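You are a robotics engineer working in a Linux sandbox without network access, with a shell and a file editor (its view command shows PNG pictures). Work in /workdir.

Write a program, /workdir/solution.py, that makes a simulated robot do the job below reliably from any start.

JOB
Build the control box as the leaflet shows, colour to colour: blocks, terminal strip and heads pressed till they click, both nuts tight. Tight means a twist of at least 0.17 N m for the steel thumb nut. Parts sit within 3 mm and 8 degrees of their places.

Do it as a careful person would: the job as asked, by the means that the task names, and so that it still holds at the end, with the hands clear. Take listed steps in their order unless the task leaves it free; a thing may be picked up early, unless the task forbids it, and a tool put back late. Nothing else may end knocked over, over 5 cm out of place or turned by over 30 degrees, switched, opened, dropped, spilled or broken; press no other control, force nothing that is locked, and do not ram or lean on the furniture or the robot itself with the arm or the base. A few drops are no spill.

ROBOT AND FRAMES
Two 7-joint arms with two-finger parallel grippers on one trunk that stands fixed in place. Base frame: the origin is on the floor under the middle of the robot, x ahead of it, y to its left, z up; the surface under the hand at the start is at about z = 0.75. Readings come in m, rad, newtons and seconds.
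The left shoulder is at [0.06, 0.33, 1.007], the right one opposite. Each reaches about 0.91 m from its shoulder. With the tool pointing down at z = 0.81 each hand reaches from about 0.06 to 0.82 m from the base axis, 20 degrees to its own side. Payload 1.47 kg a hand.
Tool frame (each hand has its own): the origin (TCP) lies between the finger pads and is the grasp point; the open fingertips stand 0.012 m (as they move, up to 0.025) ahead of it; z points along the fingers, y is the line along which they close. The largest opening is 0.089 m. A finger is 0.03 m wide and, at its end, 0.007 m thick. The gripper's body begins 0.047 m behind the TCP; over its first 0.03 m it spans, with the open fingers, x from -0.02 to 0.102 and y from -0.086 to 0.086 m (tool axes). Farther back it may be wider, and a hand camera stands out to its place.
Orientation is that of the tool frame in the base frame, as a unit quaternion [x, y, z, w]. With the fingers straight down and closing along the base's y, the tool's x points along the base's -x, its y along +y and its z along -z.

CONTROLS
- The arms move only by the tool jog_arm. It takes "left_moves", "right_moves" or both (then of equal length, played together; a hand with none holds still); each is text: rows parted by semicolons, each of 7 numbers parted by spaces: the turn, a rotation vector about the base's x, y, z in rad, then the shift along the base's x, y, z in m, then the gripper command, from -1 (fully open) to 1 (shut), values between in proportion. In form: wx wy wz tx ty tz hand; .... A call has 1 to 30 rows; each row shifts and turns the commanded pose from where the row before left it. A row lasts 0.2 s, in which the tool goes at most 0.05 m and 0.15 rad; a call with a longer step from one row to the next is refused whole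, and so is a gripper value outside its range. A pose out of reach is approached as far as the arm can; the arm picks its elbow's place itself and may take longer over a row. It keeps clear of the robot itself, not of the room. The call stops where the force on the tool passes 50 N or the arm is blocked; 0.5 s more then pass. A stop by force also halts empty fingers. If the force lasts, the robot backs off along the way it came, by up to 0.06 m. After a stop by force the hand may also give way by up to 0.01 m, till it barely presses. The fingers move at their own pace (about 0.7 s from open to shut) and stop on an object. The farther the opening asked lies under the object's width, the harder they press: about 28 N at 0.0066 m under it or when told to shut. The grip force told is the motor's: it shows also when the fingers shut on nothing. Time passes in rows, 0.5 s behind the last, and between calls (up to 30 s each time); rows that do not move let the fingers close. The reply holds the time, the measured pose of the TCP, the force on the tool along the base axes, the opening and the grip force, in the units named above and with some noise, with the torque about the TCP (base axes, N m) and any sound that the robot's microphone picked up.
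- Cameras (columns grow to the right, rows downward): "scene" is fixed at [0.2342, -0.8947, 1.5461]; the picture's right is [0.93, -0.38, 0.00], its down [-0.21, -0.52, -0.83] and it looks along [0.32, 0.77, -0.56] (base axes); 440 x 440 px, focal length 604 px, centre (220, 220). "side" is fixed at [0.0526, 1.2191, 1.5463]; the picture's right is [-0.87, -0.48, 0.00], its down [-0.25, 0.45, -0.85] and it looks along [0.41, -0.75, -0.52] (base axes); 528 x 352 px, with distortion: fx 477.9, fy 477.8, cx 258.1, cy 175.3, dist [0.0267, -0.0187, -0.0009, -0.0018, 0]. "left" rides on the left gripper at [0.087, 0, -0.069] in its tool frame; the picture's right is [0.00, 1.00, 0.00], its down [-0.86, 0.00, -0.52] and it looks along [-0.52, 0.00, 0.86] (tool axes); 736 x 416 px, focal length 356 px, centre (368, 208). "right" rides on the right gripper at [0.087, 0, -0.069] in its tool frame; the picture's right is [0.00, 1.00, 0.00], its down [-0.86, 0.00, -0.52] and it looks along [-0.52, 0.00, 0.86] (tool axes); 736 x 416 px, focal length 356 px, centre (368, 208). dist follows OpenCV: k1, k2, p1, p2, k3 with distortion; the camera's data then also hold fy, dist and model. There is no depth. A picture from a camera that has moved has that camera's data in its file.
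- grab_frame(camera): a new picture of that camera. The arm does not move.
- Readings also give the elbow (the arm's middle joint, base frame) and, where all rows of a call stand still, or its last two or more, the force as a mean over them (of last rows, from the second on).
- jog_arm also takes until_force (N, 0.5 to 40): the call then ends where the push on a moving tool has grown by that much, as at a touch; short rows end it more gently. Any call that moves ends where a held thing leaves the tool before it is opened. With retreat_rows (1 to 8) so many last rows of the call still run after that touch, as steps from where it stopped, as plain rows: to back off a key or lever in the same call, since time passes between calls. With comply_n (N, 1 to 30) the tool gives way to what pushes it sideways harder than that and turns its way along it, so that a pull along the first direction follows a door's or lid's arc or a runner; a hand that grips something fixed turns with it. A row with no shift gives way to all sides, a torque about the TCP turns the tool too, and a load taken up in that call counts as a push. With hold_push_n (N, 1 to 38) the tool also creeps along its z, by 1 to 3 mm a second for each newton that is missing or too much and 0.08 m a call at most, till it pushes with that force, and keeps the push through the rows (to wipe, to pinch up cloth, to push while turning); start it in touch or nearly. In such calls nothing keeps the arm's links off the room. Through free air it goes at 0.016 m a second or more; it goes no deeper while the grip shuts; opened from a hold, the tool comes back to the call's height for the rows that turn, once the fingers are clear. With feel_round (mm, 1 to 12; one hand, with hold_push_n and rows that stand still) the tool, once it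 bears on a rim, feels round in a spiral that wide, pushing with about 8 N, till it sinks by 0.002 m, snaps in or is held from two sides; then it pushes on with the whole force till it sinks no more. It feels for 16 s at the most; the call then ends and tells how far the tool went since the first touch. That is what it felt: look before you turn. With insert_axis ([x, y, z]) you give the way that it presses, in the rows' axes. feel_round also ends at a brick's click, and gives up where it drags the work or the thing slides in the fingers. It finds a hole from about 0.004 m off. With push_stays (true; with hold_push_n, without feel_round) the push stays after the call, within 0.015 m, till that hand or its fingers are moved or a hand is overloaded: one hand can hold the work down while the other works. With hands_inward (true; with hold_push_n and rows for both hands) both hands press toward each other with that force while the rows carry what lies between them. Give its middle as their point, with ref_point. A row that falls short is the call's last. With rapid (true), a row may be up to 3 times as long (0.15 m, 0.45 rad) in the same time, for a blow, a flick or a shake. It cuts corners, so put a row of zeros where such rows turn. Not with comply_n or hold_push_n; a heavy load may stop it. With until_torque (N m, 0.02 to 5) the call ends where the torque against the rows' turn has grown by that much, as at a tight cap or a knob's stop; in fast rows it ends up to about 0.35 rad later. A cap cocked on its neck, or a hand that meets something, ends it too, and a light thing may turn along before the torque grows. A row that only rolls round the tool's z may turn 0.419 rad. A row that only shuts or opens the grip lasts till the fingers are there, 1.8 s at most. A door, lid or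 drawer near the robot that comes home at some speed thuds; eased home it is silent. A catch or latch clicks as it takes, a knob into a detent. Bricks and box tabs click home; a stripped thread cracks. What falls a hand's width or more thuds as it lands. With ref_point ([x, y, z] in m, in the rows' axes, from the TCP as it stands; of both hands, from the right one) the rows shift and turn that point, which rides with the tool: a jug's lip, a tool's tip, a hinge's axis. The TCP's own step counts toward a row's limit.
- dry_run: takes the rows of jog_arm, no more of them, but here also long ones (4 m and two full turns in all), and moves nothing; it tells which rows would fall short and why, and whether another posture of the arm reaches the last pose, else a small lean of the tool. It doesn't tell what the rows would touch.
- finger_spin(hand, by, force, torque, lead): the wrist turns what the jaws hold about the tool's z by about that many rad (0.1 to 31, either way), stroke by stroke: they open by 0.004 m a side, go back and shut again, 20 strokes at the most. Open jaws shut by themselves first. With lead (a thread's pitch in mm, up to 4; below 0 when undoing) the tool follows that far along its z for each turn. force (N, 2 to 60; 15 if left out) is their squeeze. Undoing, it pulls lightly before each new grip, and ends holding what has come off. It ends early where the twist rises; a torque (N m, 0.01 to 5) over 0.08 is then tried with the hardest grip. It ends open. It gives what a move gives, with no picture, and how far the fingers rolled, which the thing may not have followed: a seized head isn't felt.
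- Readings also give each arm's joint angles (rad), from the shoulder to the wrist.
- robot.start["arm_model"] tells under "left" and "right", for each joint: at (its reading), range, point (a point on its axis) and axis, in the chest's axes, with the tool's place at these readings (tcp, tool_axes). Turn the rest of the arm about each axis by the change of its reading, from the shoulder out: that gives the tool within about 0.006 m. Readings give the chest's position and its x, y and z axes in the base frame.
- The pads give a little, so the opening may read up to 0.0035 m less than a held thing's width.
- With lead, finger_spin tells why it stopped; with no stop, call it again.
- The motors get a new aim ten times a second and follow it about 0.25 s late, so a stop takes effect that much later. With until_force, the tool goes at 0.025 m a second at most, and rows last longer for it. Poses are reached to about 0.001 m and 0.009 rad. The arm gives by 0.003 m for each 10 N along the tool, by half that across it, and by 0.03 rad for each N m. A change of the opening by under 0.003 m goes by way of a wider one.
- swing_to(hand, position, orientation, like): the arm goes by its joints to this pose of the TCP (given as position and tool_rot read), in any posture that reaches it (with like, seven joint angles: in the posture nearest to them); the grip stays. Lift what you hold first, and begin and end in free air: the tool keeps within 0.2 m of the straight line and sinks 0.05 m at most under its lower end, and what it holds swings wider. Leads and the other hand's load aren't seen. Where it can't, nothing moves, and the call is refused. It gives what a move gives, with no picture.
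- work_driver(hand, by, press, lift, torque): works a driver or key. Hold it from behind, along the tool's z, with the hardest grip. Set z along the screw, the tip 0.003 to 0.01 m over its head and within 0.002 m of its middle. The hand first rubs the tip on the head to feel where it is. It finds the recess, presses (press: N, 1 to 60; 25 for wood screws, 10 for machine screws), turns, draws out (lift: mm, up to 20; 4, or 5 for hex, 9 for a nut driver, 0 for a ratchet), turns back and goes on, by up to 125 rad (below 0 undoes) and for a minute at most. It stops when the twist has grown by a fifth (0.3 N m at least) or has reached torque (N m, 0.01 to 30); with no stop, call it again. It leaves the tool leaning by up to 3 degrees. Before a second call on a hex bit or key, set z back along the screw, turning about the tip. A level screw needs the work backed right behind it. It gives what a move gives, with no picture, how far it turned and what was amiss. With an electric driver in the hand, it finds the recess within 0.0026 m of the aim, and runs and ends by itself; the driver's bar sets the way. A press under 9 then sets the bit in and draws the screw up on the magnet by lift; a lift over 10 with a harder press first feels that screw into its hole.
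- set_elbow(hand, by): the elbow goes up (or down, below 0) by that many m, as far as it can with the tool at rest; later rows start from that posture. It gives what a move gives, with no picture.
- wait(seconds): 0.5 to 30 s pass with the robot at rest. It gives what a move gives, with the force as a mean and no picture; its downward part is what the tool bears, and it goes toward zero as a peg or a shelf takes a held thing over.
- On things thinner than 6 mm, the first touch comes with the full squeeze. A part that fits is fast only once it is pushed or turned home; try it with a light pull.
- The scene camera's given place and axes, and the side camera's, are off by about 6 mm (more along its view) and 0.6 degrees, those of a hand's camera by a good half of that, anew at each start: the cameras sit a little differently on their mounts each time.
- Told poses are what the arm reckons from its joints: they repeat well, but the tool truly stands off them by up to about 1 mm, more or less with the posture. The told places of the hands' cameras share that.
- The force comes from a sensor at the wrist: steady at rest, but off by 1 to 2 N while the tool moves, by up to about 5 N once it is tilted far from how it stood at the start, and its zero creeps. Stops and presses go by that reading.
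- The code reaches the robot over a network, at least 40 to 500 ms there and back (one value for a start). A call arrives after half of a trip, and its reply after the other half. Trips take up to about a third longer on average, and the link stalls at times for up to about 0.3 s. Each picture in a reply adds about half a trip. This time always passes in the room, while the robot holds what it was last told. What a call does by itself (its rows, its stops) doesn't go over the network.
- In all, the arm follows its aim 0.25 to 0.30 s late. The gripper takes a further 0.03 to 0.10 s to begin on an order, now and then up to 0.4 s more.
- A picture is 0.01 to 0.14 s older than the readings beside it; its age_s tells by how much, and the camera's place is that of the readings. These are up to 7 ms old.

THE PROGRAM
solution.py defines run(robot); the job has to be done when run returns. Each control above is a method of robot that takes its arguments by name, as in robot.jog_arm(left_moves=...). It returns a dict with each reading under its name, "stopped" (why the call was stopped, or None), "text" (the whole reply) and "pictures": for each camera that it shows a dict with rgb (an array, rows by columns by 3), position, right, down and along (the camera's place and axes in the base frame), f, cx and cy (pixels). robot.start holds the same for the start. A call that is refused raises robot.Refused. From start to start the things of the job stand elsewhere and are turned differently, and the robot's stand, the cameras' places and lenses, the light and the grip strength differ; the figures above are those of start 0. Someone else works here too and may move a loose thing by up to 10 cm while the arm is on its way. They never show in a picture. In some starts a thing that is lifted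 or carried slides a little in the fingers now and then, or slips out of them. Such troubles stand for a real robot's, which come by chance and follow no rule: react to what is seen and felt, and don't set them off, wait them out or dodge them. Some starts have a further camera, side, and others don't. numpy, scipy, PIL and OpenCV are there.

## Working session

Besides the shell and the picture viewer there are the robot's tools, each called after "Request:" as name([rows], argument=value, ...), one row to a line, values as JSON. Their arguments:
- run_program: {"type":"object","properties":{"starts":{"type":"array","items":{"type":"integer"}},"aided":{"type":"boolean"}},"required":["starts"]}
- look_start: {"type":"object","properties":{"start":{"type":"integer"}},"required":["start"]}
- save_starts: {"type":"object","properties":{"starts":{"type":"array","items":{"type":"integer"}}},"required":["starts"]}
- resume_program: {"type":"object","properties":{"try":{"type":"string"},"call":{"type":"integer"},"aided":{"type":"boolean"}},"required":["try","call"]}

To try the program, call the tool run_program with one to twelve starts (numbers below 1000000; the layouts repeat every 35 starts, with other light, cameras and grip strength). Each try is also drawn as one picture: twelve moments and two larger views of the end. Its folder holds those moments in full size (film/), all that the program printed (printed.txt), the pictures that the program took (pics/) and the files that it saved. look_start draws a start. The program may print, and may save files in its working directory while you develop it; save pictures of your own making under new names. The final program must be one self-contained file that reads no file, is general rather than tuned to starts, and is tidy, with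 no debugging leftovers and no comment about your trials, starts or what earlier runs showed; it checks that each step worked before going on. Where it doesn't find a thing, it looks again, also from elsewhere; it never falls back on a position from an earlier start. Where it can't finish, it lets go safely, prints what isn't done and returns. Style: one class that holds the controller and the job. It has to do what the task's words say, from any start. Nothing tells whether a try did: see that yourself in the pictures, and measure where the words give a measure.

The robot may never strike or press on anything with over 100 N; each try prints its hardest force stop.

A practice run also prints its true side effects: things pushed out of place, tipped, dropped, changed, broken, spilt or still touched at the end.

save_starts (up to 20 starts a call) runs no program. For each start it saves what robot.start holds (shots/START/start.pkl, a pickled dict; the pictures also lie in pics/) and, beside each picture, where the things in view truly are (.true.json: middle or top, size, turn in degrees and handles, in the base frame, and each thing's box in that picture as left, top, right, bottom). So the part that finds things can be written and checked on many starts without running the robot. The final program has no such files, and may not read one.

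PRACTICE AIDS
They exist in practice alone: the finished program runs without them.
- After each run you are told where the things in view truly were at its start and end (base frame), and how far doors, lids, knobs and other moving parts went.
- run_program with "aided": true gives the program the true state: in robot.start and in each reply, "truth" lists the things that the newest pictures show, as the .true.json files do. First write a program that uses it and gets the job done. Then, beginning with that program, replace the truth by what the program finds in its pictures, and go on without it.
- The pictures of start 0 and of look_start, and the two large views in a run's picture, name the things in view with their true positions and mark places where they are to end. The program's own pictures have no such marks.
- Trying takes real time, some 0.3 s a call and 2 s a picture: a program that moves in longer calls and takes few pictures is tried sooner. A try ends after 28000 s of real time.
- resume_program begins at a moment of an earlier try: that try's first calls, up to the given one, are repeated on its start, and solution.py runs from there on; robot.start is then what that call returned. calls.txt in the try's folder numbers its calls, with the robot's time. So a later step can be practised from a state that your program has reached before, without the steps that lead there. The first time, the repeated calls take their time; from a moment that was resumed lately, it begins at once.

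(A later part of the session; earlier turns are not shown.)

```bash
cd /workdir && cat src/a_geom.py src/b_parts.py src/c_vision.py
```

```text
"""Builds the push-button control box of the leaflet with two arms and their hand cameras.

Every part is a small mesh. Parts are found by colour, and their poses are measured by
fitting the meshes' edges to the hand cameras' pictures: on the table, in the fingers and
on the box. Poses are 4 x 4 matrices in metres; the meshes are written down in millimetres.
"""
from types import SimpleNamespace as Record

import cv2
import numpy as np
from scipy import ndimage
from scipy.spatial import ConvexHull
from scipy.spatial.transform import Rotation

MM = 0.001
TABLE = 0.75
MAT_TOP = TABLE + 3 * MM
HANDS = ("left", "right")
UP = np.array([0.0, 0.0, 1.0])


# ---------------------------------------------------------------- poses

def wrap(angle):
    return (angle + np.pi) % (2 * np.pi) - np.pi


def unit(v):
    return v / np.maximum(np.linalg.norm(v, axis=-1, keepdims=True), 1e-12)


def shift(x=0.0, y=0.0, z=0.0):
    pose = np.eye(4)
    pose[:3, 3] = x, y, z
    return pose


def turn(x=0.0, y=0.0, z=0.0):
    pose = np.eye(4)
    pose[:3, :3] = cv2.Rodrigues(np.array([x, y, z], float))[0]
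    return pose


def inverse(pose):
    back = np.eye(4)
    back[:3, :3] = pose[:3, :3].T
    back[:3, 3] = -pose[:3, 3] @ pose[:3, :3]
    return back


def carry(pose, points):
    return np.asarray(points) @ pose[:3, :3].T + pose[:3, 3]


def heading(pose):
    """Direction of the pose's x axis on the table, taken from its level y axis."""
    return np.arctan2(-pose[0, 1], pose[1, 1])


def tilt(pose):
    return np.arccos(np.clip(pose[2, 2], -1, 1))


def level(pose, height):
    return shift(pose[0, 3], pose[1, 3], height) @ turn(z=heading(pose))


def raised(pose, by):
    return shift(z=by) @ pose


def step_between(a, b):
    """Turn and shift, along the axes that both poses are given in, that lead from a to b."""
    return np.r_[Rotation.from_matrix(b[:3, :3] @ a[:3, :3].T).as_rotvec(), b[:3, 3] - a[:3, 3]]


def apart(a, b):
    """Distance of two poses along the table."""
    return np.hypot(a[0, 3] - b[0, 3], a[1, 3] - b[1, 3])


def stepped(pose, step):
    moved = turn(*step[:3]) @ pose
    moved[:3, 3] = pose[:3, 3] + step[3:]
    return moved


# ---------------------------------------------------------------- meshes

MAT, BLACK, GREY, RED, GREEN, BLUE, ORANGE, YELLOW, STEEL, ANY = range(10)


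def loft(rings, colour, place=np.eye(4)):
    """A closed surface through rings of corners (mm), with sample points along its edges."""
    rings = carry(place, np.array(rings, float)) * MM
    ahead = np.roll(rings, -1, axis=1)
    quads = np.stack([rings[:-1], ahead[:-1], ahead[1:], rings[1:]], axis=2)
    normals = unit(np.cross(quads[:, :, 2] - quads[:, :, 0], quads[:, :, 3] - quads[:, :, 1]))
    start = np.concatenate([rings[:-1], rings[:-1]]).reshape(-1, 3)
    run = np.concatenate([ahead[:-1], rings[1:]]).reshape(-1, 3) - start
    one = np.concatenate([normals, normals]).reshape(-1, 3)
    other = np.concatenate([np.roll(normals, 1, 0), np.roll(normals, 1, 1)]).reshape(-1, 3)
    length = np.linalg.norm(run, axis=1)
    count = np.ceil(length / np.clip(length / 60, 1.6 * MM, None) - 0.4).clip(1).astype(int)
    count[(length < 0.1 * MM) | ((one * other).sum(1) > 0.9999)] = 0
    edge = np.repeat(np.arange(len(count)), count)
    along = np.concatenate([(np.arange(n) + 0.5) / max(n, 1) for n in count])
    return Record(quads=quads.reshape(-1, 4, 3), normals=normals.reshape(-1, 3),
                  colours=np.full(normals.size // 3, colour),
                  points=start[edge] + run[edge] * along[:, None], tangents=unit(run[edge]),
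                  sides=np.stack([one[edge], other[edge]], axis=1))


def turned(profile, colour, place=np.eye(4), corners=32):
    """A body of revolution from its (radius, height) profile."""
    angles = np.arange(corners) * 2 * np.pi / corners
    circle = np.c_[np.cos(angles), np.sin(angles), np.zeros(corners)]
    return loft([circle * r + UP * z for r, z in profile], colour, place)


def boxed(profile, colour, place=np.eye(4)):
    """A body with oblong sections from its (length, width, height) profile."""
    square = np.array([[1, 1, 0], [-1, 1, 0], [-1, -1, 0], [1, -1, 0]]) / 2
    return loft([square * [x, y, 0] + UP * z for x, y, z in profile], colour, place)


def brick(x, y, low, high, colour, place=np.eye(4)):
    return boxed([(0, 0, low), (x, y, low), (x, y, high), (0, 0, high)], colour, place)


def fence(x, y, wall, low, high, colour, place=np.eye(4)):
    inner = x - 2 * wall, y - 2 * wall
    return boxed([(*inner, low), (x, y, low), (x, y, high), (*inner, high), (*inner, low)],
                 colour, place)


def tube(inner, outer, low, high, colour, place=np.eye(4), corners=32):
    return turned([(inner, low), (outer, low), (outer, high), (inner, high), (inner, low)],
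                  colour, place, corners)


def joined(*meshes):
    return Record(**{key: np.concatenate([getattr(m, key) for m in meshes]) for key in vars(meshes[0])})


# ---------------------------------------------------------------- the kit

PITCH, STUD = 52, 97
STATIONS = {RED: -PITCH, GREEN: 0, BLUE: PITCH}
ROUND = 24


def kind_of(name, colour, mesh, grip, ways, entry=0, grip_x=0, grip_top=None, short=0, clicks=False):
    """A kind of part. It looks the same when turned in so many ways; all lengths are in mm.

    grip, grip_top and grip_x bound where the pads go. Coming down, the part first meets the
    box at entry over its seat, and it is let go at short over it.
    """
    corners = mesh.quads.reshape(-1, 3)
    hull = corners[ConvexHull(corners).vertices]
    cloud = mesh.points[np.unique((mesh.points / (3 * MM)).round(), axis=0, return_index=True)[1]]
    return Record(name=name, colour=colour, mesh=mesh, hull=hull, cloud=cloud, high=hull.max(0), ways=ways,
                  grip=grip * MM, grip_x=grip_x * MM, grip_top=grip_top * MM if grip_top else hull[:, 2].max(),
                  entry=entry * MM, short=short * MM, clicks=clicks)


def dome(radius, low, high):
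    return [(radius * np.cos(a), low + (high - low) * np.sin(a)) for a in np.linspace(0, np.pi / 2, 6)]


BASE = kind_of("base", BLACK, joined(
    fence(240, 58, 3.2, 0, 24, BLACK), brick(235, 53, 0, 8, BLACK), brick(5, 17, 7, 25, ANY, shift(118.4)),
    *[fence(26.4, 34.4, 2.5, 8, 16, colour, shift(x)) for colour, x in STATIONS.items()],
    fence(20.4, 38.4, 2.5, 8, 16, ORANGE, shift(PITCH / 2)),
    *[turned([(0, 8), (3, 8), (3, 62), (2.2, 63), (0, 63)], STEEL, shift(x), 16) for x in (-STUD, STUD)]),
    grip=7, grip_top=24, ways=1)
COVER = kind_of("cover", YELLOW, joined(
    brick(240, 58, 0, 30, YELLOW), *[tube(8.5, 12, 30, 50, colour, shift(x)) for colour, x in STATIONS.items()]),
    grip=12, grip_top=30, ways=1, entry=12)
BLOCKS = {colour: kind_of(f"{name} block", colour, joined(brick(20, 28, 0, 33, colour), brick(7, 24, 33, 36, ANY)),
                          grip=17, grip_top=33, ways=2, entry=8, clicks=True)
          for name, colour in (("red", RED), ("green", GREEN), ("blue", BLUE))}
STRIP = kind_of("terminal strip", ORANGE, joined(brick(14, 32, 0, 30, ORANGE), brick(7, 28, 30, 32, ANY)),
                grip=17, grip_top=30, ways=2, entry=8, clicks=True)
GLAND = kind_of("cable gland", GREY, joined(
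    brick(3.1, 22, 0, 15.5, GREY, shift(-15)), brick(10.3, 22, 0, 15.5, GREY, shift(-3.7)),
    brick(6, 14, 0, 15.7, ANY, shift(-11.1)),
    turned([(0, 1.4), (7.7, 1.4), (7.7, 13), (4, 16.5), (0, 16.5)], GREY, shift(z=7.8) @ turn(y=np.pi / 2), 24)),
    grip=3, grip_x=7.5, ways=1, entry=17)
NUT = kind_of("thumb nut", GREY, tube(3.2, 12.1, 0, 15, STEEL), grip=4.5, ways=ROUND, entry=9, short=6)
COLLAR = kind_of("collar", BLACK, tube(12.7, 20, 0, 10, BLACK), grip=2.5, ways=ROUND, entry=20)
PLUNGER = kind_of("plunger", GREY, turned([(0, 0), (7, 0), (7, 39), (6, 40), (0, 40)], GREY, corners=24),
                  grip=27, ways=ROUND, entry=30, short=3)
LAMP = kind_of("pilot lamp", YELLOW, joined(
    turned([(0, 0), (7, 0), (7, 28), (0, 28)], STEEL, corners=24),
    turned([(0, 28), (7, 28)] + dome(7, 36, 40), YELLOW, corners=24)),
    grip=27, ways=ROUND, entry=30, short=3)
HEADS = {colour: kind_of(name, colour, turned([(0, 0), (15.7, 0)] + profile, colour),
                         grip=grip, grip_top=top, ways=ROUND, entry=9, clicks=True)
         for name, colour, grip, top, profile in (
             ("mushroom head", RED, 18, 32, [(15.7, 22), (20, 22), (20, 32), (14, 34), (0, 35)]),
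             ("start head", GREEN, 8, 25, [(15.7, 25), (0, 25.5)]),
             ("lamp lens", BLUE, 6, 21, dome(15.7, 20, 33.5)))}

# The leaflet's steps: what goes where, in the frame of the base.
STEPS = [(kind, shift(x * MM, 0, z * MM)) for kind, x, z in (
    [(BLOCKS[colour], x, 8) for colour, x in STATIONS.items()]
    + [(GLAND, 129.5, 7.5), (STRIP, PITCH / 2, 8), (COVER, 0, 24), (NUT, -STUD, 54), (NUT, STUD, 54)]
    + [(COLLAR, x, 54) for x in STATIONS.values()]
    + [(PLUNGER, STATIONS[RED], 44), (PLUNGER, STATIONS[GREEN], 44), (LAMP, STATIONS[BLUE], 44)]
    + [(HEADS[colour], x, 65) for colour, x in STATIONS.items()])]


# ---------------------------------------------------------------- the hand

OPEN = 0.089
CAMERA = shift(0.0868, 0, -0.0694) @ turn(y=-0.5436) @ turn(z=np.pi / 2)


def tip_of(gap):
    """How far the fingertips stand ahead of the TCP; they swing on links of 55 mm."""
    return np.sqrt(0.055 ** 2 - (gap / 2 - 0.009) ** 2) - 0.030


def finger_mesh(gap):
    outline = [(14.9, -38), (14.9, -2.7), (13.9, -0.4), (11.6, 0.6)]
    outline += [(-x, z) for x, z in outline[::-1]]
    pad = [[(x * k, y, (z + 20) * k - 20) for x, z in outline] for k, y in ((0, 2.15), (1, 2.15), (1, -0.1), (0, -0.1))]
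    pieces = []
    for side in (0, np.pi):
        at = turn(z=side) @ shift(0, 0.5034 * gap / MM, tip_of(gap) / MM - 2)
        pieces += [loft(pad, BLACK, at), brick(30.5, 4.9, -40, 0, BLACK, at @ shift(y=4.6)),
                   brick(14.6, 9, -45, -9.3, BLACK, at @ shift(y=9.5)),
                   boxed([(0, 0, -62), (36, 60, -62), (34, 30, -36), (0, 0, -36)], ANY, at @ shift(y=17))]
    return joined(*pieces)


def hand_boxes(gap):
    """Boxes round one half of the hand (y > 0), each as its lowest and highest corner."""
    half, tip = gap / 2 / MM, tip_of(gap) / MM
    return MM * np.array([[(-15, half, tip - 40), (15, half + 7, tip)],
                          [(-8, half, tip - 40), (8, half + 14, tip - 10)],
                          [(-17, half, -47), (17, half + 28, tip - 36)],
                          [(-20, -20, -80), (20, half + 45, tip - 50)],
                          [(-22, -50, -80), (104, 50, -47)],
                          [(-46, -55, -125), (118, 55, -60)],
                          [(-50, -50, -290), (50, 50, -80)]])


# ---------------------------------------------------------------- pictures

MAT_RGB = np.array([117.0, 150.0, 128.0])

# How well a pixel of each class (column) speaks for a face of each colour (row).
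LOOKS_LIKE = np.eye(10)
LOOKS_LIKE[ANY] = 1
LOOKS_LIKE[STEEL, [MAT, BLACK, GREY]] = 0.4, 0.4, 1
LOOKS_LIKE[GREY, [MAT, BLACK]] = 0.3
LOOKS_LIKE[BLACK, [MAT, GREY]] = 0.1, 0.6
LOOKS_LIKE[ORANGE, [RED, YELLOW]] = LOOKS_LIKE[[RED, YELLOW], ORANGE] = 0.3
LOOKS_LIKE[GREEN, MAT] = 0.15


def pixels_of(view, points):
    """Pixels of points given in the camera's frame."""
    return points[..., :2] / np.maximum(points[..., 2:], 1e-4) * view.focal + view.centre


def rays_of(view, pixels):
    return np.c_[(pixels - view.centre) / view.focal, np.ones(len(pixels))]


def in_picture(view, pixels, margin=0):
    size = np.array(view.image.shape[1::-1])
    return ((pixels >= margin) & (pixels <= size - 1 - margin)).all(-1)


def facing(view, bodies):
    """The faces of (mesh, pose) bodies that the camera may see, in the camera's frame."""
    back = inverse(view.pose)
    quads = np.concatenate([carry(back @ pose, mesh.quads) for mesh, pose in bodies])
    normals = np.concatenate([mesh.normals @ (back @ pose)[:3, :3].T for mesh, pose in bodies])
    colours = np.concatenate([mesh.colours for mesh, _ in bodies])
    owners = np.concatenate([np.full(len(mesh.colours), i) for i, (mesh, _) in enumerate(bodies)])
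    offsets = (normals * quads[:, 0]).sum(1)
    keep = (offsets < 0) & (quads[:, :, 2].min(1) > 0.005)
    return Record(corners=pixels_of(view, quads[keep]), normals=normals[keep], offsets=offsets[keep],
                  colours=colours[keep], owners=owners[keep])


def cast(view, faces, pixels):
    """Depth, colour and body number of the nearest face at each pixel."""
    depth, colour, owner = np.full(len(pixels), np.inf), np.full(len(pixels), ANY), np.full(len(pixels), -1)
    if not len(pixels):
        return depth, colour, owner
    low, high = faces.corners.min(1), faces.corners.max(1)
    near = np.flatnonzero(((high >= pixels.min(0)) & (low <= pixels.max(0))).all(1))
    u, v = pixels[:, :1], pixels[:, 1:]
    ray, face = np.nonzero((u >= low[near, 0]) & (u <= high[near, 0]) & (v >= low[near, 1]) & (v <= high[near, 1]))
    face = near[face]
    a = faces.corners[face] - pixels[ray, None]
    b = np.roll(a, -1, axis=1)
    inside = (a[..., 0] * b[..., 1] - a[..., 1] * b[..., 0] <= 1e-9).all(1)
    ray, face = ray[inside], face[inside]
    hit = faces.offsets[face] / np.minimum((faces.normals[face] * rays_of(view, pixels[ray])).sum(1), -1e-9)
    order = np.argsort(-hit)
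    order = order[carry(view.pose, rays_of(view, pixels[ray[order]]) * hit[order, None])[:, 2] > MAT_TOP - 1e-5]
    ray, face = ray[order], face[order]
    depth[ray], colour[ray], owner[ray] = hit[order], faces.colours[face], faces.owners[face]
    return depth, colour, owner


def make_view(picture, position, gap, mount):
    """A hand camera's picture, balanced on the bench mat's colour, with a colour class for each pixel."""
    tool = shift(*position)
    axes = np.c_[picture["right"], picture["down"], picture["along"]]
    tool[:3, :3] = Rotation.from_matrix(axes @ CAMERA[:3, :3].T).as_matrix()
    raw = np.asarray(picture["rgb"], np.float32)
    coarse = cv2.GaussianBlur(raw, (0, 0), 2.0)[::4, ::4].reshape(-1, 3) + 1
    red, blue = np.log(coarse[:, [0, 2]] / coarse[:, 1:2]).T
    mat = (red < -0.13) & (red > -0.5) & (blue < 0.0) & (blue > -0.4) & (coarse[:, 1] > 50)
    gain = MAT_RGB / np.median(coarse[mat], axis=0) if mat.sum() > 100 else np.ones(3)
    image = raw * gain.astype(np.float32)
    return Record(tool=tool, pose=tool @ mount, fingers=(finger_mesh(gap), tool), focal=picture["f"],
                  centre=np.array([picture["cx"], picture["cy"]]) - 0.5,
                  image=cv2.GaussianBlur(image, (0, 0), 0.6), classes=classify(cv2.GaussianBlur(image, (0, 0), 0.8)))


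def classify(image):
    hue, saturation, value = np.moveaxis(cv2.cvtColor(image, cv2.COLOR_RGB2HSV), 2, 0)
    vivid = saturation * value / (value + 12)
    greenish = (image[..., 1] - 0.6 * image[..., 0] - 0.4 * image[..., 2]) / (value + 5)
    classes = np.where(greenish > 0.105, MAT, GREY).astype(np.uint8)
    classes[value < np.where(classes == MAT, 58, 80)] = BLACK
    for colour, low, high, least in ((RED, -40, 15.5, 0.33), (ORANGE, 15.5, 33, 0.4), (YELLOW, 33, 70, 0.4),
                                     (GREEN, 100, 165, 0.36), (BLUE, 195, 250, 0.3)):
        classes[((hue - low) % 360 < high - low) & (vivid > least)] = colour
    return classes


def visible_edges(view, bodies, most=500):
    """The first body's edge points that the camera sees, with the colours expected on both sides."""
    mesh, pose = bodies[0]
    local = inverse(view.pose) @ pose
    above_mat = carry(inverse(pose), np.maximum(carry(pose, mesh.points), [-np.inf, -np.inf, MAT_TOP]))
    points = carry(local, above_mat)
    sides = mesh.sides @ local[:3, :3].T
    front = (sides * points[:, None]).sum(2) < 0
    outline = front[:, 0] != front[:, 1]
    crease = front.all(1) & ((sides[:, 0] * sides[:, 1]).sum(1) < 0.3)
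    pixels = pixels_of(view, points)
    index = np.flatnonzero((outline | crease) & in_picture(view, pixels, 4) & (points[:, 2] > 0.02))
    index = index[::len(index) // (2 * most) + 1]
    pixels, points = pixels[index], points[index]
    along = unit(pixels_of(view, points + mesh.tangents[index] @ local[:3, :3].T * 1e-4) - pixels)
    across = along[:, ::-1] * [1, -1]
    outward = pixels_of(view, points + sides[index].sum(1) * 1e-4) - pixels
    across[(across * outward).sum(1) < 0] *= -1
    probes = np.concatenate([pixels + across * d for d in (-0.001, -1.5, 0.4, 2.5)])
    depth, colour, owner = (a.reshape(4, -1) for a in cast(view, facing(view, bodies), probes))
    keep = (depth[0] > points[:, 2] - 0.7 * MM) & (owner[1] == 0)
    keep &= (owner[3] == 0) | (depth[3] > points[:, 2] - 3 * MM)
    keep &= (colour[1] != ANY) & (colour[2] == colour[3]) & (colour[0] == colour[1])
    return Record(points=above_mat[index[keep]], pixels=pixels[keep], across=across[keep],
                  inner=colour[1, keep], outer=colour[3, keep])


def match_edges(view, bodies, reach):
    """Looks across each visible edge, up to reach pixels each way, for the edge in the picture."""
    edges = visible_edges(view, bodies)
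    count = len(edges.points)
    if not count:
        return Record(**vars(edges), found=edges.pixels, weight=np.zeros(0), border=np.zeros(0, bool))
    steps = np.arange(-reach - 3, reach + 3.1, 0.5)
    lines = (edges.pixels[:, None] + edges.across[:, None] * steps[:, None]).astype(np.float32)
    along = (edges.across[:, None, ::-1] * [1, -1]).astype(np.float32)
    profile = sum(cv2.remap(view.image, lines + along * d, None, cv2.INTER_CUBIC, borderMode=cv2.BORDER_REPLICATE)
                  for d in (-1, 0, 1)) / 3
    classes = cv2.remap(view.classes, lines, None, cv2.INTER_NEAREST, borderMode=cv2.BORDER_REPLICATE)
    slope = np.linalg.norm(np.gradient(profile, 0.5, axis=1), axis=2)
    like = ndimage.uniform_filter1d(LOOKS_LIKE[edges.inner[:, None], classes], 3, axis=1)
    same = ndimage.uniform_filter1d((edges.inner[:, None] == classes) * 1.0, 3, axis=1)
    border = edges.inner != edges.outer
    beyond = np.where(border[:, None], 1 - np.roll(same, -5, axis=1), np.roll(like, -3, axis=1))
    fitting = np.roll(like, 3, axis=1) * beyond
    peak = (slope >= np.roll(slope, 1, axis=1)) & (slope > np.roll(slope, -1, axis=1)) & (abs(steps) <= reach)
    clear = np.clip((slope - 2.0) / 6.0, 0, 1) * fitting * peak
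    best = np.argmax(clear * slope ** 0.7 * np.exp(-0.7 * (steps / reach) ** 2), axis=1).clip(1, len(steps) - 2)
    row = np.arange(count)
    before, top, after = (slope[row, best + d] for d in (-1, 0, 1))
    offset = steps[best] + 0.25 * np.clip((after - before) / np.maximum(2 * top - before - after, 1e-6), -1, 1)
    return Record(**vars(edges), found=edges.pixels + edges.across * offset[:, None],
                  weight=clear[row, best] * np.where(border, 1.0, 0.4), border=border)


def edge_errors(view, pose, edges):
    """Pixel errors of matched edges, the edge points and the errors' gradients, in the camera's frame."""
    points = carry(inverse(view.pose) @ pose, edges.points)
    errors = ((pixels_of(view, points) - edges.found) * edges.across).sum(1)
    gradient = np.c_[edges.across, -(edges.across * points[:, :2]).sum(1) / points[:, 2]]
    return errors, points, gradient * view.focal / points[:, 2:]
```

```bash
cd /workdir && cat src/d_find.py src/e_room.py
```

```text
# ---------------------------------------------------------------- measuring and finding

# How far a pose may be from its guess: turns about x, y, z, then shifts along them.
STANDING = np.array([0.002, 0.002, 0.3, 0.02, 0.02, 0.0004])
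KNOWN = np.array([0.001, 0.001, 0.003, 0.0004, 0.0004, 0.0003])
SEATED = np.array([0.03, 0.03, 0.03, 0.0005, 0.0005, 0.003])
FREE = np.array([0.15, 0.15, 0.3, 0.02, 0.02, 0.004])


def robust_step(slopes, errors, weight, state, reach):
    """Least-squares step that discounts stray edges, for a state whose prior spread is one."""
    step = np.zeros(len(state))
    for scale in (reach, reach / 2, reach / 4, reach / 5):
        trust = weight / (1 + ((errors + slopes @ step) / scale) ** 2)
        step = -np.linalg.solve(slopes.T @ (slopes * trust[:, None]) + np.eye(len(state)),
                                slopes.T @ (trust * errors) + state)
    return step


def fit_mount(views):
    """Where the camera truly sits on the tool, from pictures of the fingers at several openings."""
    spread, state = np.array([0.005] * 3 + [0.003] * 3), np.zeros(6)
    for reach in (24, 12, 6, 3, 2, 2):
        terms = []
        for view in views:
            view.pose = view.tool @ CAMERA @ stepped(np.eye(4), state * spread)
            edges = match_edges(view, [view.fingers], reach)
            errors, points, gradient = edge_errors(view, view.tool, edges)
            terms.append((-np.c_[np.cross(points, gradient), gradient] * spread, errors, edges.weight))
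        state += robust_step(*map(np.concatenate, zip(*terms)), state, reach)
    return CAMERA @ stepped(np.eye(4), state * spread)


def pose_slopes(view, pose, edges):
    """Pixel errors of matched edges, and how they change with a turn and a shift of the pose."""
    errors, _, gradient = edge_errors(view, pose, edges)
    gradient = gradient @ view.pose[:3, :3].T
    return errors, np.c_[np.cross(edges.points @ pose[:3, :3].T, gradient), gradient]


def fit_pose(view, kind, guess, others, spread=STANDING, reaches=(12, 6, 3, 2), axes=np.eye(3)):
    """Moves a part from the guess onto its edges in the picture; other bodies may hide it.

    Tells the pose, how many outline points are in sight, and the share of them that was found.
    """
    basis, state, pose = np.kron(np.eye(2), axes) * spread, np.zeros(6), guess
    if kind.ways == ROUND:
        basis[:3] -= np.outer(guess[:3, 2], guess[:3, 2] @ basis[:3])
    for reach in reaches:
        edges = match_edges(view, [(kind.mesh, pose), view.fingers] + others, reach)
        errors, slopes = pose_slopes(view, pose, edges)
        step = robust_step(slopes @ basis, errors, edges.weight, state, reach)
        state += step
        pose = stepped(guess, basis @ state)
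    found = np.minimum(edges.weight * 4, 1) * np.exp(-0.5 * (errors + slopes @ basis @ step) ** 2)
    return Record(kind=kind, pose=pose, seen=edges.border.sum(), support=found[edges.border].sum() / (edges.border.sum() + 5))


def doubt(view, bodies, point):
    """How uncertain a point on the first body would be if that body were measured in this view."""
    edges = visible_edges(view, bodies)
    slopes = pose_slopes(view, bodies[0][1], Record(**vars(edges), found=edges.pixels))[1]
    slopes = slopes[edges.inner != edges.outer] * STANDING
    lever = np.c_[np.cross(np.eye(3), point - bodies[0][1][:3, 3]).T, np.eye(3)][:2] * STANDING
    return np.sqrt(np.trace(lever @ np.linalg.solve(slopes.T @ slopes + np.eye(6), lever.T)))


def patches(view, colour):
    """Outlines of the picture's patches of one colour, leaving out the fingers."""
    mask = (view.classes == colour).astype(np.uint8)
    hand = np.zeros_like(mask)
    for corners in facing(view, [view.fingers]).corners:
        cv2.fillConvexPoly(hand, corners.round().astype(np.int32), 1)
    mask[cv2.dilate(hand, np.ones((5, 5))) > 0] = 0
    mask = cv2.morphologyEx(mask, cv2.MORPH_OPEN, np.ones((3, 3)))
    mask = cv2.morphologyEx(mask, cv2.MORPH_CLOSE, np.ones((3, 3)))
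    outlines = cv2.findContours(mask, cv2.RETR_LIST, cv2.CHAIN_APPROX_SIMPLE)[0]
    return [cv2.convexHull(o).astype(np.float32) for o in outlines if cv2.contourArea(o, True) < -30]


def middle_of(outline):
    moments = cv2.moments(outline)
    return np.array([moments["m10"], moments["m01"]]) / max(moments["m00"], 1e-6)


def on_level(view, pixel, height):
    ray = view.pose[:3, :3] @ rays_of(view, pixel[None])[0]
    return view.pose[:3, 3] + ray * (height - view.pose[2, 3]) / min(ray[2], -0.1)


def guesses(view, kind, patch, rest):
    """The poses, resting on the table in one way, in which a part would best cover a patch."""
    corners = kind.mesh.quads[np.isin(kind.mesh.colours, (kind.colour, STEEL) if kind is NUT else kind.colour)]
    corners = np.unique(corners.reshape(-1, 3), axis=0)
    rest = raised(rest, TABLE - (kind.hull @ rest[2, :3]).min())
    middle = carry(rest, (corners.min(0) + corners.max(0)) / 2)
    spot = on_level(view, middle_of(patch), middle[2])
    ways = kind.ways if abs(rest[2, 2]) > 0.9 else 1
    scored = []
    for yaw in np.arange(0, 360 // ways, 5 if kind.high[0] > 0.1 else 15):
        pose = shift(*spot[:2]) @ turn(z=np.radians(yaw)) @ shift(*-middle[:2]) @ rest
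        outline = cv2.convexHull(pixels_of(view, carry(inverse(view.pose) @ pose, corners)).astype(np.float32))
        areas = cv2.contourArea(outline), cv2.contourArea(patch)
        if not 0.15 < areas[1] / max(areas[0], 1) < 3:
            break
        shared = cv2.intersectConvexConvex(outline, patch)[0]
        miss = spot - on_level(view, middle_of(outline), middle[2])
        scored.append((shared / (sum(areas) - shared), shift(*miss) @ pose))
    overlap = np.array([score for score, _ in scored])
    peaks = np.flatnonzero((overlap >= np.roll(overlap, 1)) & (overlap >= np.roll(overlap, -1)) & (overlap > 0.35))
    return [scored[i][1] for i in peaks if overlap[i] > 0.85 * overlap.max()]


def sightings(view, kind, others=(), rests=(np.eye(4),), spread=STANDING):
    """Every place where a part of this kind seems to be in the picture."""
    found = []
    for patch in patches(view, kind.colour):
        reach = int(np.clip(np.sqrt(cv2.contourArea(patch)) / 5, 6, 20))
        fits = [fit_pose(view, kind, guess, list(others), spread, (reach, reach // 2, 3, 2))
                for rest in rests for guess in guesses(view, kind, patch, rest)]
        found += [fit for fit in fits if fit.support > 0.4]
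    return found


def spine(kind, pose):
    """Points along a part such that discs round them, of the radius told, cover it on the table."""
    if kind.high[0] > 0.1:
        return carry(pose, np.outer(np.linspace(-0.1, 0.1, 9), (1, 0, 0)))[:, :2], 0.035
    corners = carry(pose, kind.hull)[:, :2]
    middle = (corners.min(0) + corners.max(0)) / 2
    return middle[None], np.linalg.norm(corners - middle, axis=1).max()


def overlapping(one, other, share=0.75):
    (a, ra), (b, rb) = spine(one.kind, one.pose), spine(other.kind, other.pose)
    return np.linalg.norm(a[:, None] - b, axis=2).min() < share * (ra + rb)


def find_kit(views):
    """The parts of the kit that the pictures show, each where most of them agree."""
    wanted = [BASE] + [kind for kind, _ in STEPS]
    candidates = []
    for kind in {kind.name: kind for kind in wanted}.values():
        seen = [sightings(view, kind) for view in views]
        for fit in sum(seen, []):
            agreeing = [max([other.support for other in fits if apart(fit.pose, other.pose) < 0.005
                             and (kind.ways == ROUND or np.cos(kind.ways * (heading(fit.pose) - heading(other.pose))) > 0.9)],
                            default=0) for fits in seen]
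            score = sum(max(support - 0.5, 0) for support in sorted(agreeing)[-3:]) + 0.1 * fit.support
            candidates.append(Record(kind=kind, pose=fit.pose, seat=None, lost=False, score=score))
    things = []
    for thing in sorted(candidates, key=lambda thing: -thing.score):
        needed = sum(kind is thing.kind for kind in wanted) - sum(other.kind is thing.kind for other in things)
        if needed and thing.score > 0.36 and not any(overlapping(thing, other) for other in things):
            things.append(thing)
    return things


# ---------------------------------------------------------------- the bench

CELL = 0.005
CELLS = np.dstack(np.meshgrid(np.arange(0.1, 1.25, CELL), np.arange(-0.9, 0.9, CELL), MAT_TOP, indexing="ij"))
LEAFLET_HALF, LEAFLET_DEPTH, LEAFLET_HEIGHT, LEAFLET_SLOPE = 0.21, 0.195, 0.267, 1.9
CLUTTER_HEIGHT = 0.135


def distance_from(kind, pose):
    """For each cell of the bench, how far it is from a part."""
    points, radius = spine(kind, pose)
    return np.linalg.norm(CELLS[:, :, None, :2] - points, axis=3).min(2) - radius


def mat_cells(views, things):
    """The cells where there is nothing but the mat and parts of the kit."""
    mat = np.any([distance_from(thing.kind, thing.pose) < 0.012 for thing in things], axis=0)
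    for view in views:
        pixels = pixels_of(view, carry(inverse(view.pose), CELLS)).astype(np.float32)
        seen = cv2.morphologyEx((view.classes == MAT).astype(np.uint8), cv2.MORPH_OPEN, np.ones((7, 7)))
        mat |= cv2.remap(seen, pixels, None, cv2.INTER_NEAREST) > 0
    regions = ndimage.label(ndimage.binary_closing(ndimage.binary_opening(mat, np.ones((3, 3))), np.ones((6, 6))))[0]
    return regions == np.argmax(np.bincount(regions.ravel())[1:]) + 1


def find_leaflet(mat):
    """The middle of the leaflet's foot: the mat ends along it, and goes on beside it."""
    span = np.arange(-50, 51) * CELL
    x, y = np.meshgrid(span, span, indexing="ij")
    found = []
    for yaw in np.radians(np.arange(-30, 30.1, 1.5)):
        back, side = x * np.cos(yaw) + y * np.sin(yaw), abs(y * np.cos(yaw) - x * np.sin(yaw))
        inside = (back >= 0) & (back < 0.1) & (side < LEAFLET_HALF)
        around = (abs(back) < 0.03) & (side < LEAFLET_HALF + 0.03) & ~inside
        score = cv2.filter2D(mat.astype(np.float32), -1, around * np.where(back >= 0, 3.0, 1.0) - 3.0 * inside)
        found.append((score.max(), shift(*CELLS.reshape(-1, 3)[score.argmax()]) @ turn(z=yaw)))
    return max(found, key=lambda item: item[0])[1]


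def furniture_cloud(mat):
    """Points on the leaflet's stand, and on whatever else stands where the mat ends at the back."""
    back, side, _ = np.moveaxis(carry(inverse(find_leaflet(mat)), CELLS), 2, 0)
    height = CLUTTER_HEIGHT * (~mat & (np.cumsum(mat, axis=0) > 20))
    height[(back > -0.04) & (abs(side) < LEAFLET_HALF + 0.04)] = 0
    stand = (back > -CELL) & (back < LEAFLET_DEPTH) & (abs(side) < LEAFLET_HALF + CELL)
    height[stand] = np.minimum((back[stand] + CELL) * LEAFLET_SLOPE, LEAFLET_HEIGHT)
    lowest, sparse = ndimage.minimum_filter(height, 3), (np.indices(height.shape) % 3 == 0)
    layers = [CELLS[(height >= z) & (lowest < z - 0.012) & sparse.any(0)] + UP * z for z in np.arange(0.015, 0.27, 0.015)]
    return np.concatenate(layers + [(CELLS + UP * height[..., None])[(height > 0) & sparse.all(0)]])


# ---------------------------------------------------------------- the arms

SHOULDERS = {"left": np.array([0.06, 0.33, 1.007]), "right": np.array([0.06, -0.33, 1.007])}
SIDES = {"left": 1, "right": -1}
ARM, TOOL_LENGTH, WRIST_OFFSET = 0.649, 0.247, 0.076


def tool_at(position, yaw, lean=0.0):
    """A tool pose with the camera toward yaw; leaning brings the camera over the tool."""
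    return shift(*position) @ turn(z=yaw) @ turn(y=-lean) @ turn(x=np.pi)


def lean_of(tool):
    return np.pi - tilt(tool)


def bearing(hand, point):
    return np.arctan2(point[1] - SHOULDERS[hand][1], point[0] - SHOULDERS[hand][0])


def camera_yaw(hand, tool):
    """The camera's side of the tool, counted so that the wrist never winds past its stop."""
    outward = bearing(hand, carry(tool, -UP * TOOL_LENGTH))
    return outward + wrap(heading(tool) + np.pi - outward)


def wrist_of(hand, tool):
    flange = carry(tool, -UP * TOOL_LENGTH)
    inward = SHOULDERS[hand] - flange
    return flange + WRIST_OFFSET * unit(inward - tool[:3, 2] * (inward @ tool[:3, 2]))


def reach_left(hand, tool):
    return ARM - np.linalg.norm(wrist_of(hand, tool) - SHOULDERS[hand])


def cost_of(plan):
    return plan.cost


def effort(hand, tool):
    """How awkward a tool pose is for the arm; endless where it is out of reach."""
    flange = carry(tool, -UP * TOOL_LENGTH)
    spare = reach_left(hand, tool)
    wound = abs(camera_yaw(hand, tool) - bearing(hand, flange))
    if spare < 0.001 or wound > 2.7 or np.linalg.norm((flange - SHOULDERS[hand])[:2]) < 0.19:
        return np.inf
    return 0.05 * wound ** 2 + 1.5 * lean_of(tool) + 0.8 * max(0, 1 - spare / 0.025)


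def between(hand, a, b):
    """Tool poses that lead from a to b, one for each row."""
    yaws = camera_yaw(hand, a), camera_yaw(hand, b)
    start = turn(z=-yaws[0]) @ a
    lean = step_between(start, turn(z=-yaws[1]) @ b)[:3]
    way = b[:3, 3] - a[:3, 3]
    rows = int(max(np.hypot(yaws[1] - yaws[0], np.linalg.norm(lean)) / 0.125, np.linalg.norm(way) / 0.035)) + 1
    poses = []
    for part in np.arange(1, rows + 1) / rows:
        poses.append(turn(z=yaws[0] + part * (yaws[1] - yaws[0])) @ turn(*lean * part) @ start)
        poses[-1][:3, 3] = a[:3, 3] + way * part
    return poses


def clearances(hand, tool, gap, points):
    """How far each point is from the hand and the wrist; below zero it is inside."""
    boxes = hand_boxes(gap)
    local = carry(inverse(tool), points)
    local[:, 1] = abs(local[:, 1])
    outside = np.maximum(boxes[:, None, 0] - local, local - boxes[:, None, 1])
    distance = np.linalg.norm(outside.clip(0), axis=2) + outside.max(2).clip(None, 0)
    return np.minimum(distance.min(0), np.linalg.norm(points - wrist_of(hand, tool), axis=1) - 0.065)


def underside(tool, gap):
    """The height of the lowest point of each of the hand's boxes."""
    boxes, rise = hand_boxes(gap), tool[2, :3] * [1, -np.sign(tool[2, 1]), 1]
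    return tool[2, 3] + (boxes * rise).min(1).sum(1)


def grasps_of(thing):
    """Ways to take a part from above or at a lean: the tool's pose and the width between the pads."""
    kind, pose = thing.kind, thing.pose
    upright = tilt(pose) < 0.4
    if kind.ways == ROUND and abs(pose[2, 2]) > 0.9:
        yaws = np.arange(ROUND) * 2 * np.pi / ROUND
    else:
        axes = [np.cross(UP, pose[:3, 2])] if kind.ways == ROUND else pose[:3, 2 - kind.ways if upright else 0:2].T
        yaws = [np.arctan2(a[1], a[0]) + side * np.pi / 2 for a in axes if abs(a[2]) < 0.5 for side in (-1, 1)]
    corners = carry(pose, kind.hull)
    middle = carry(pose, (kind.grip_x if upright else 0, 0, (kind.grip + kind.grip_top) / 2))
    low, high = pose[2, 3] + np.array([kind.grip, kind.grip_top])
    if not upright:
        low, high = corners[:, 2].min() + 2.5 * MM, corners[:, 2].max()
    pad = MM * np.mgrid[-15:16:2, 0:1, -30:1:2].reshape(3, -1).T
    for yaw in yaws:
        for lean in (0, 0.25, -0.25, 0.45, -0.52, 0.62, 0.78, 0.92, 1.05):
            tool = tool_at((0, 0, 0), yaw, lean)
            width = np.ptp(corners @ tool[:3, 1])
            face = carry(tool, pad + UP * tip_of(width))
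            bottom = face[:, 2].min()
            touching = face[face[:, 2] - bottom <= high - low].mean(0)
            yield Record(tool=shift(*(middle - touching)[:2], low - bottom) @ tool, width=width)
```

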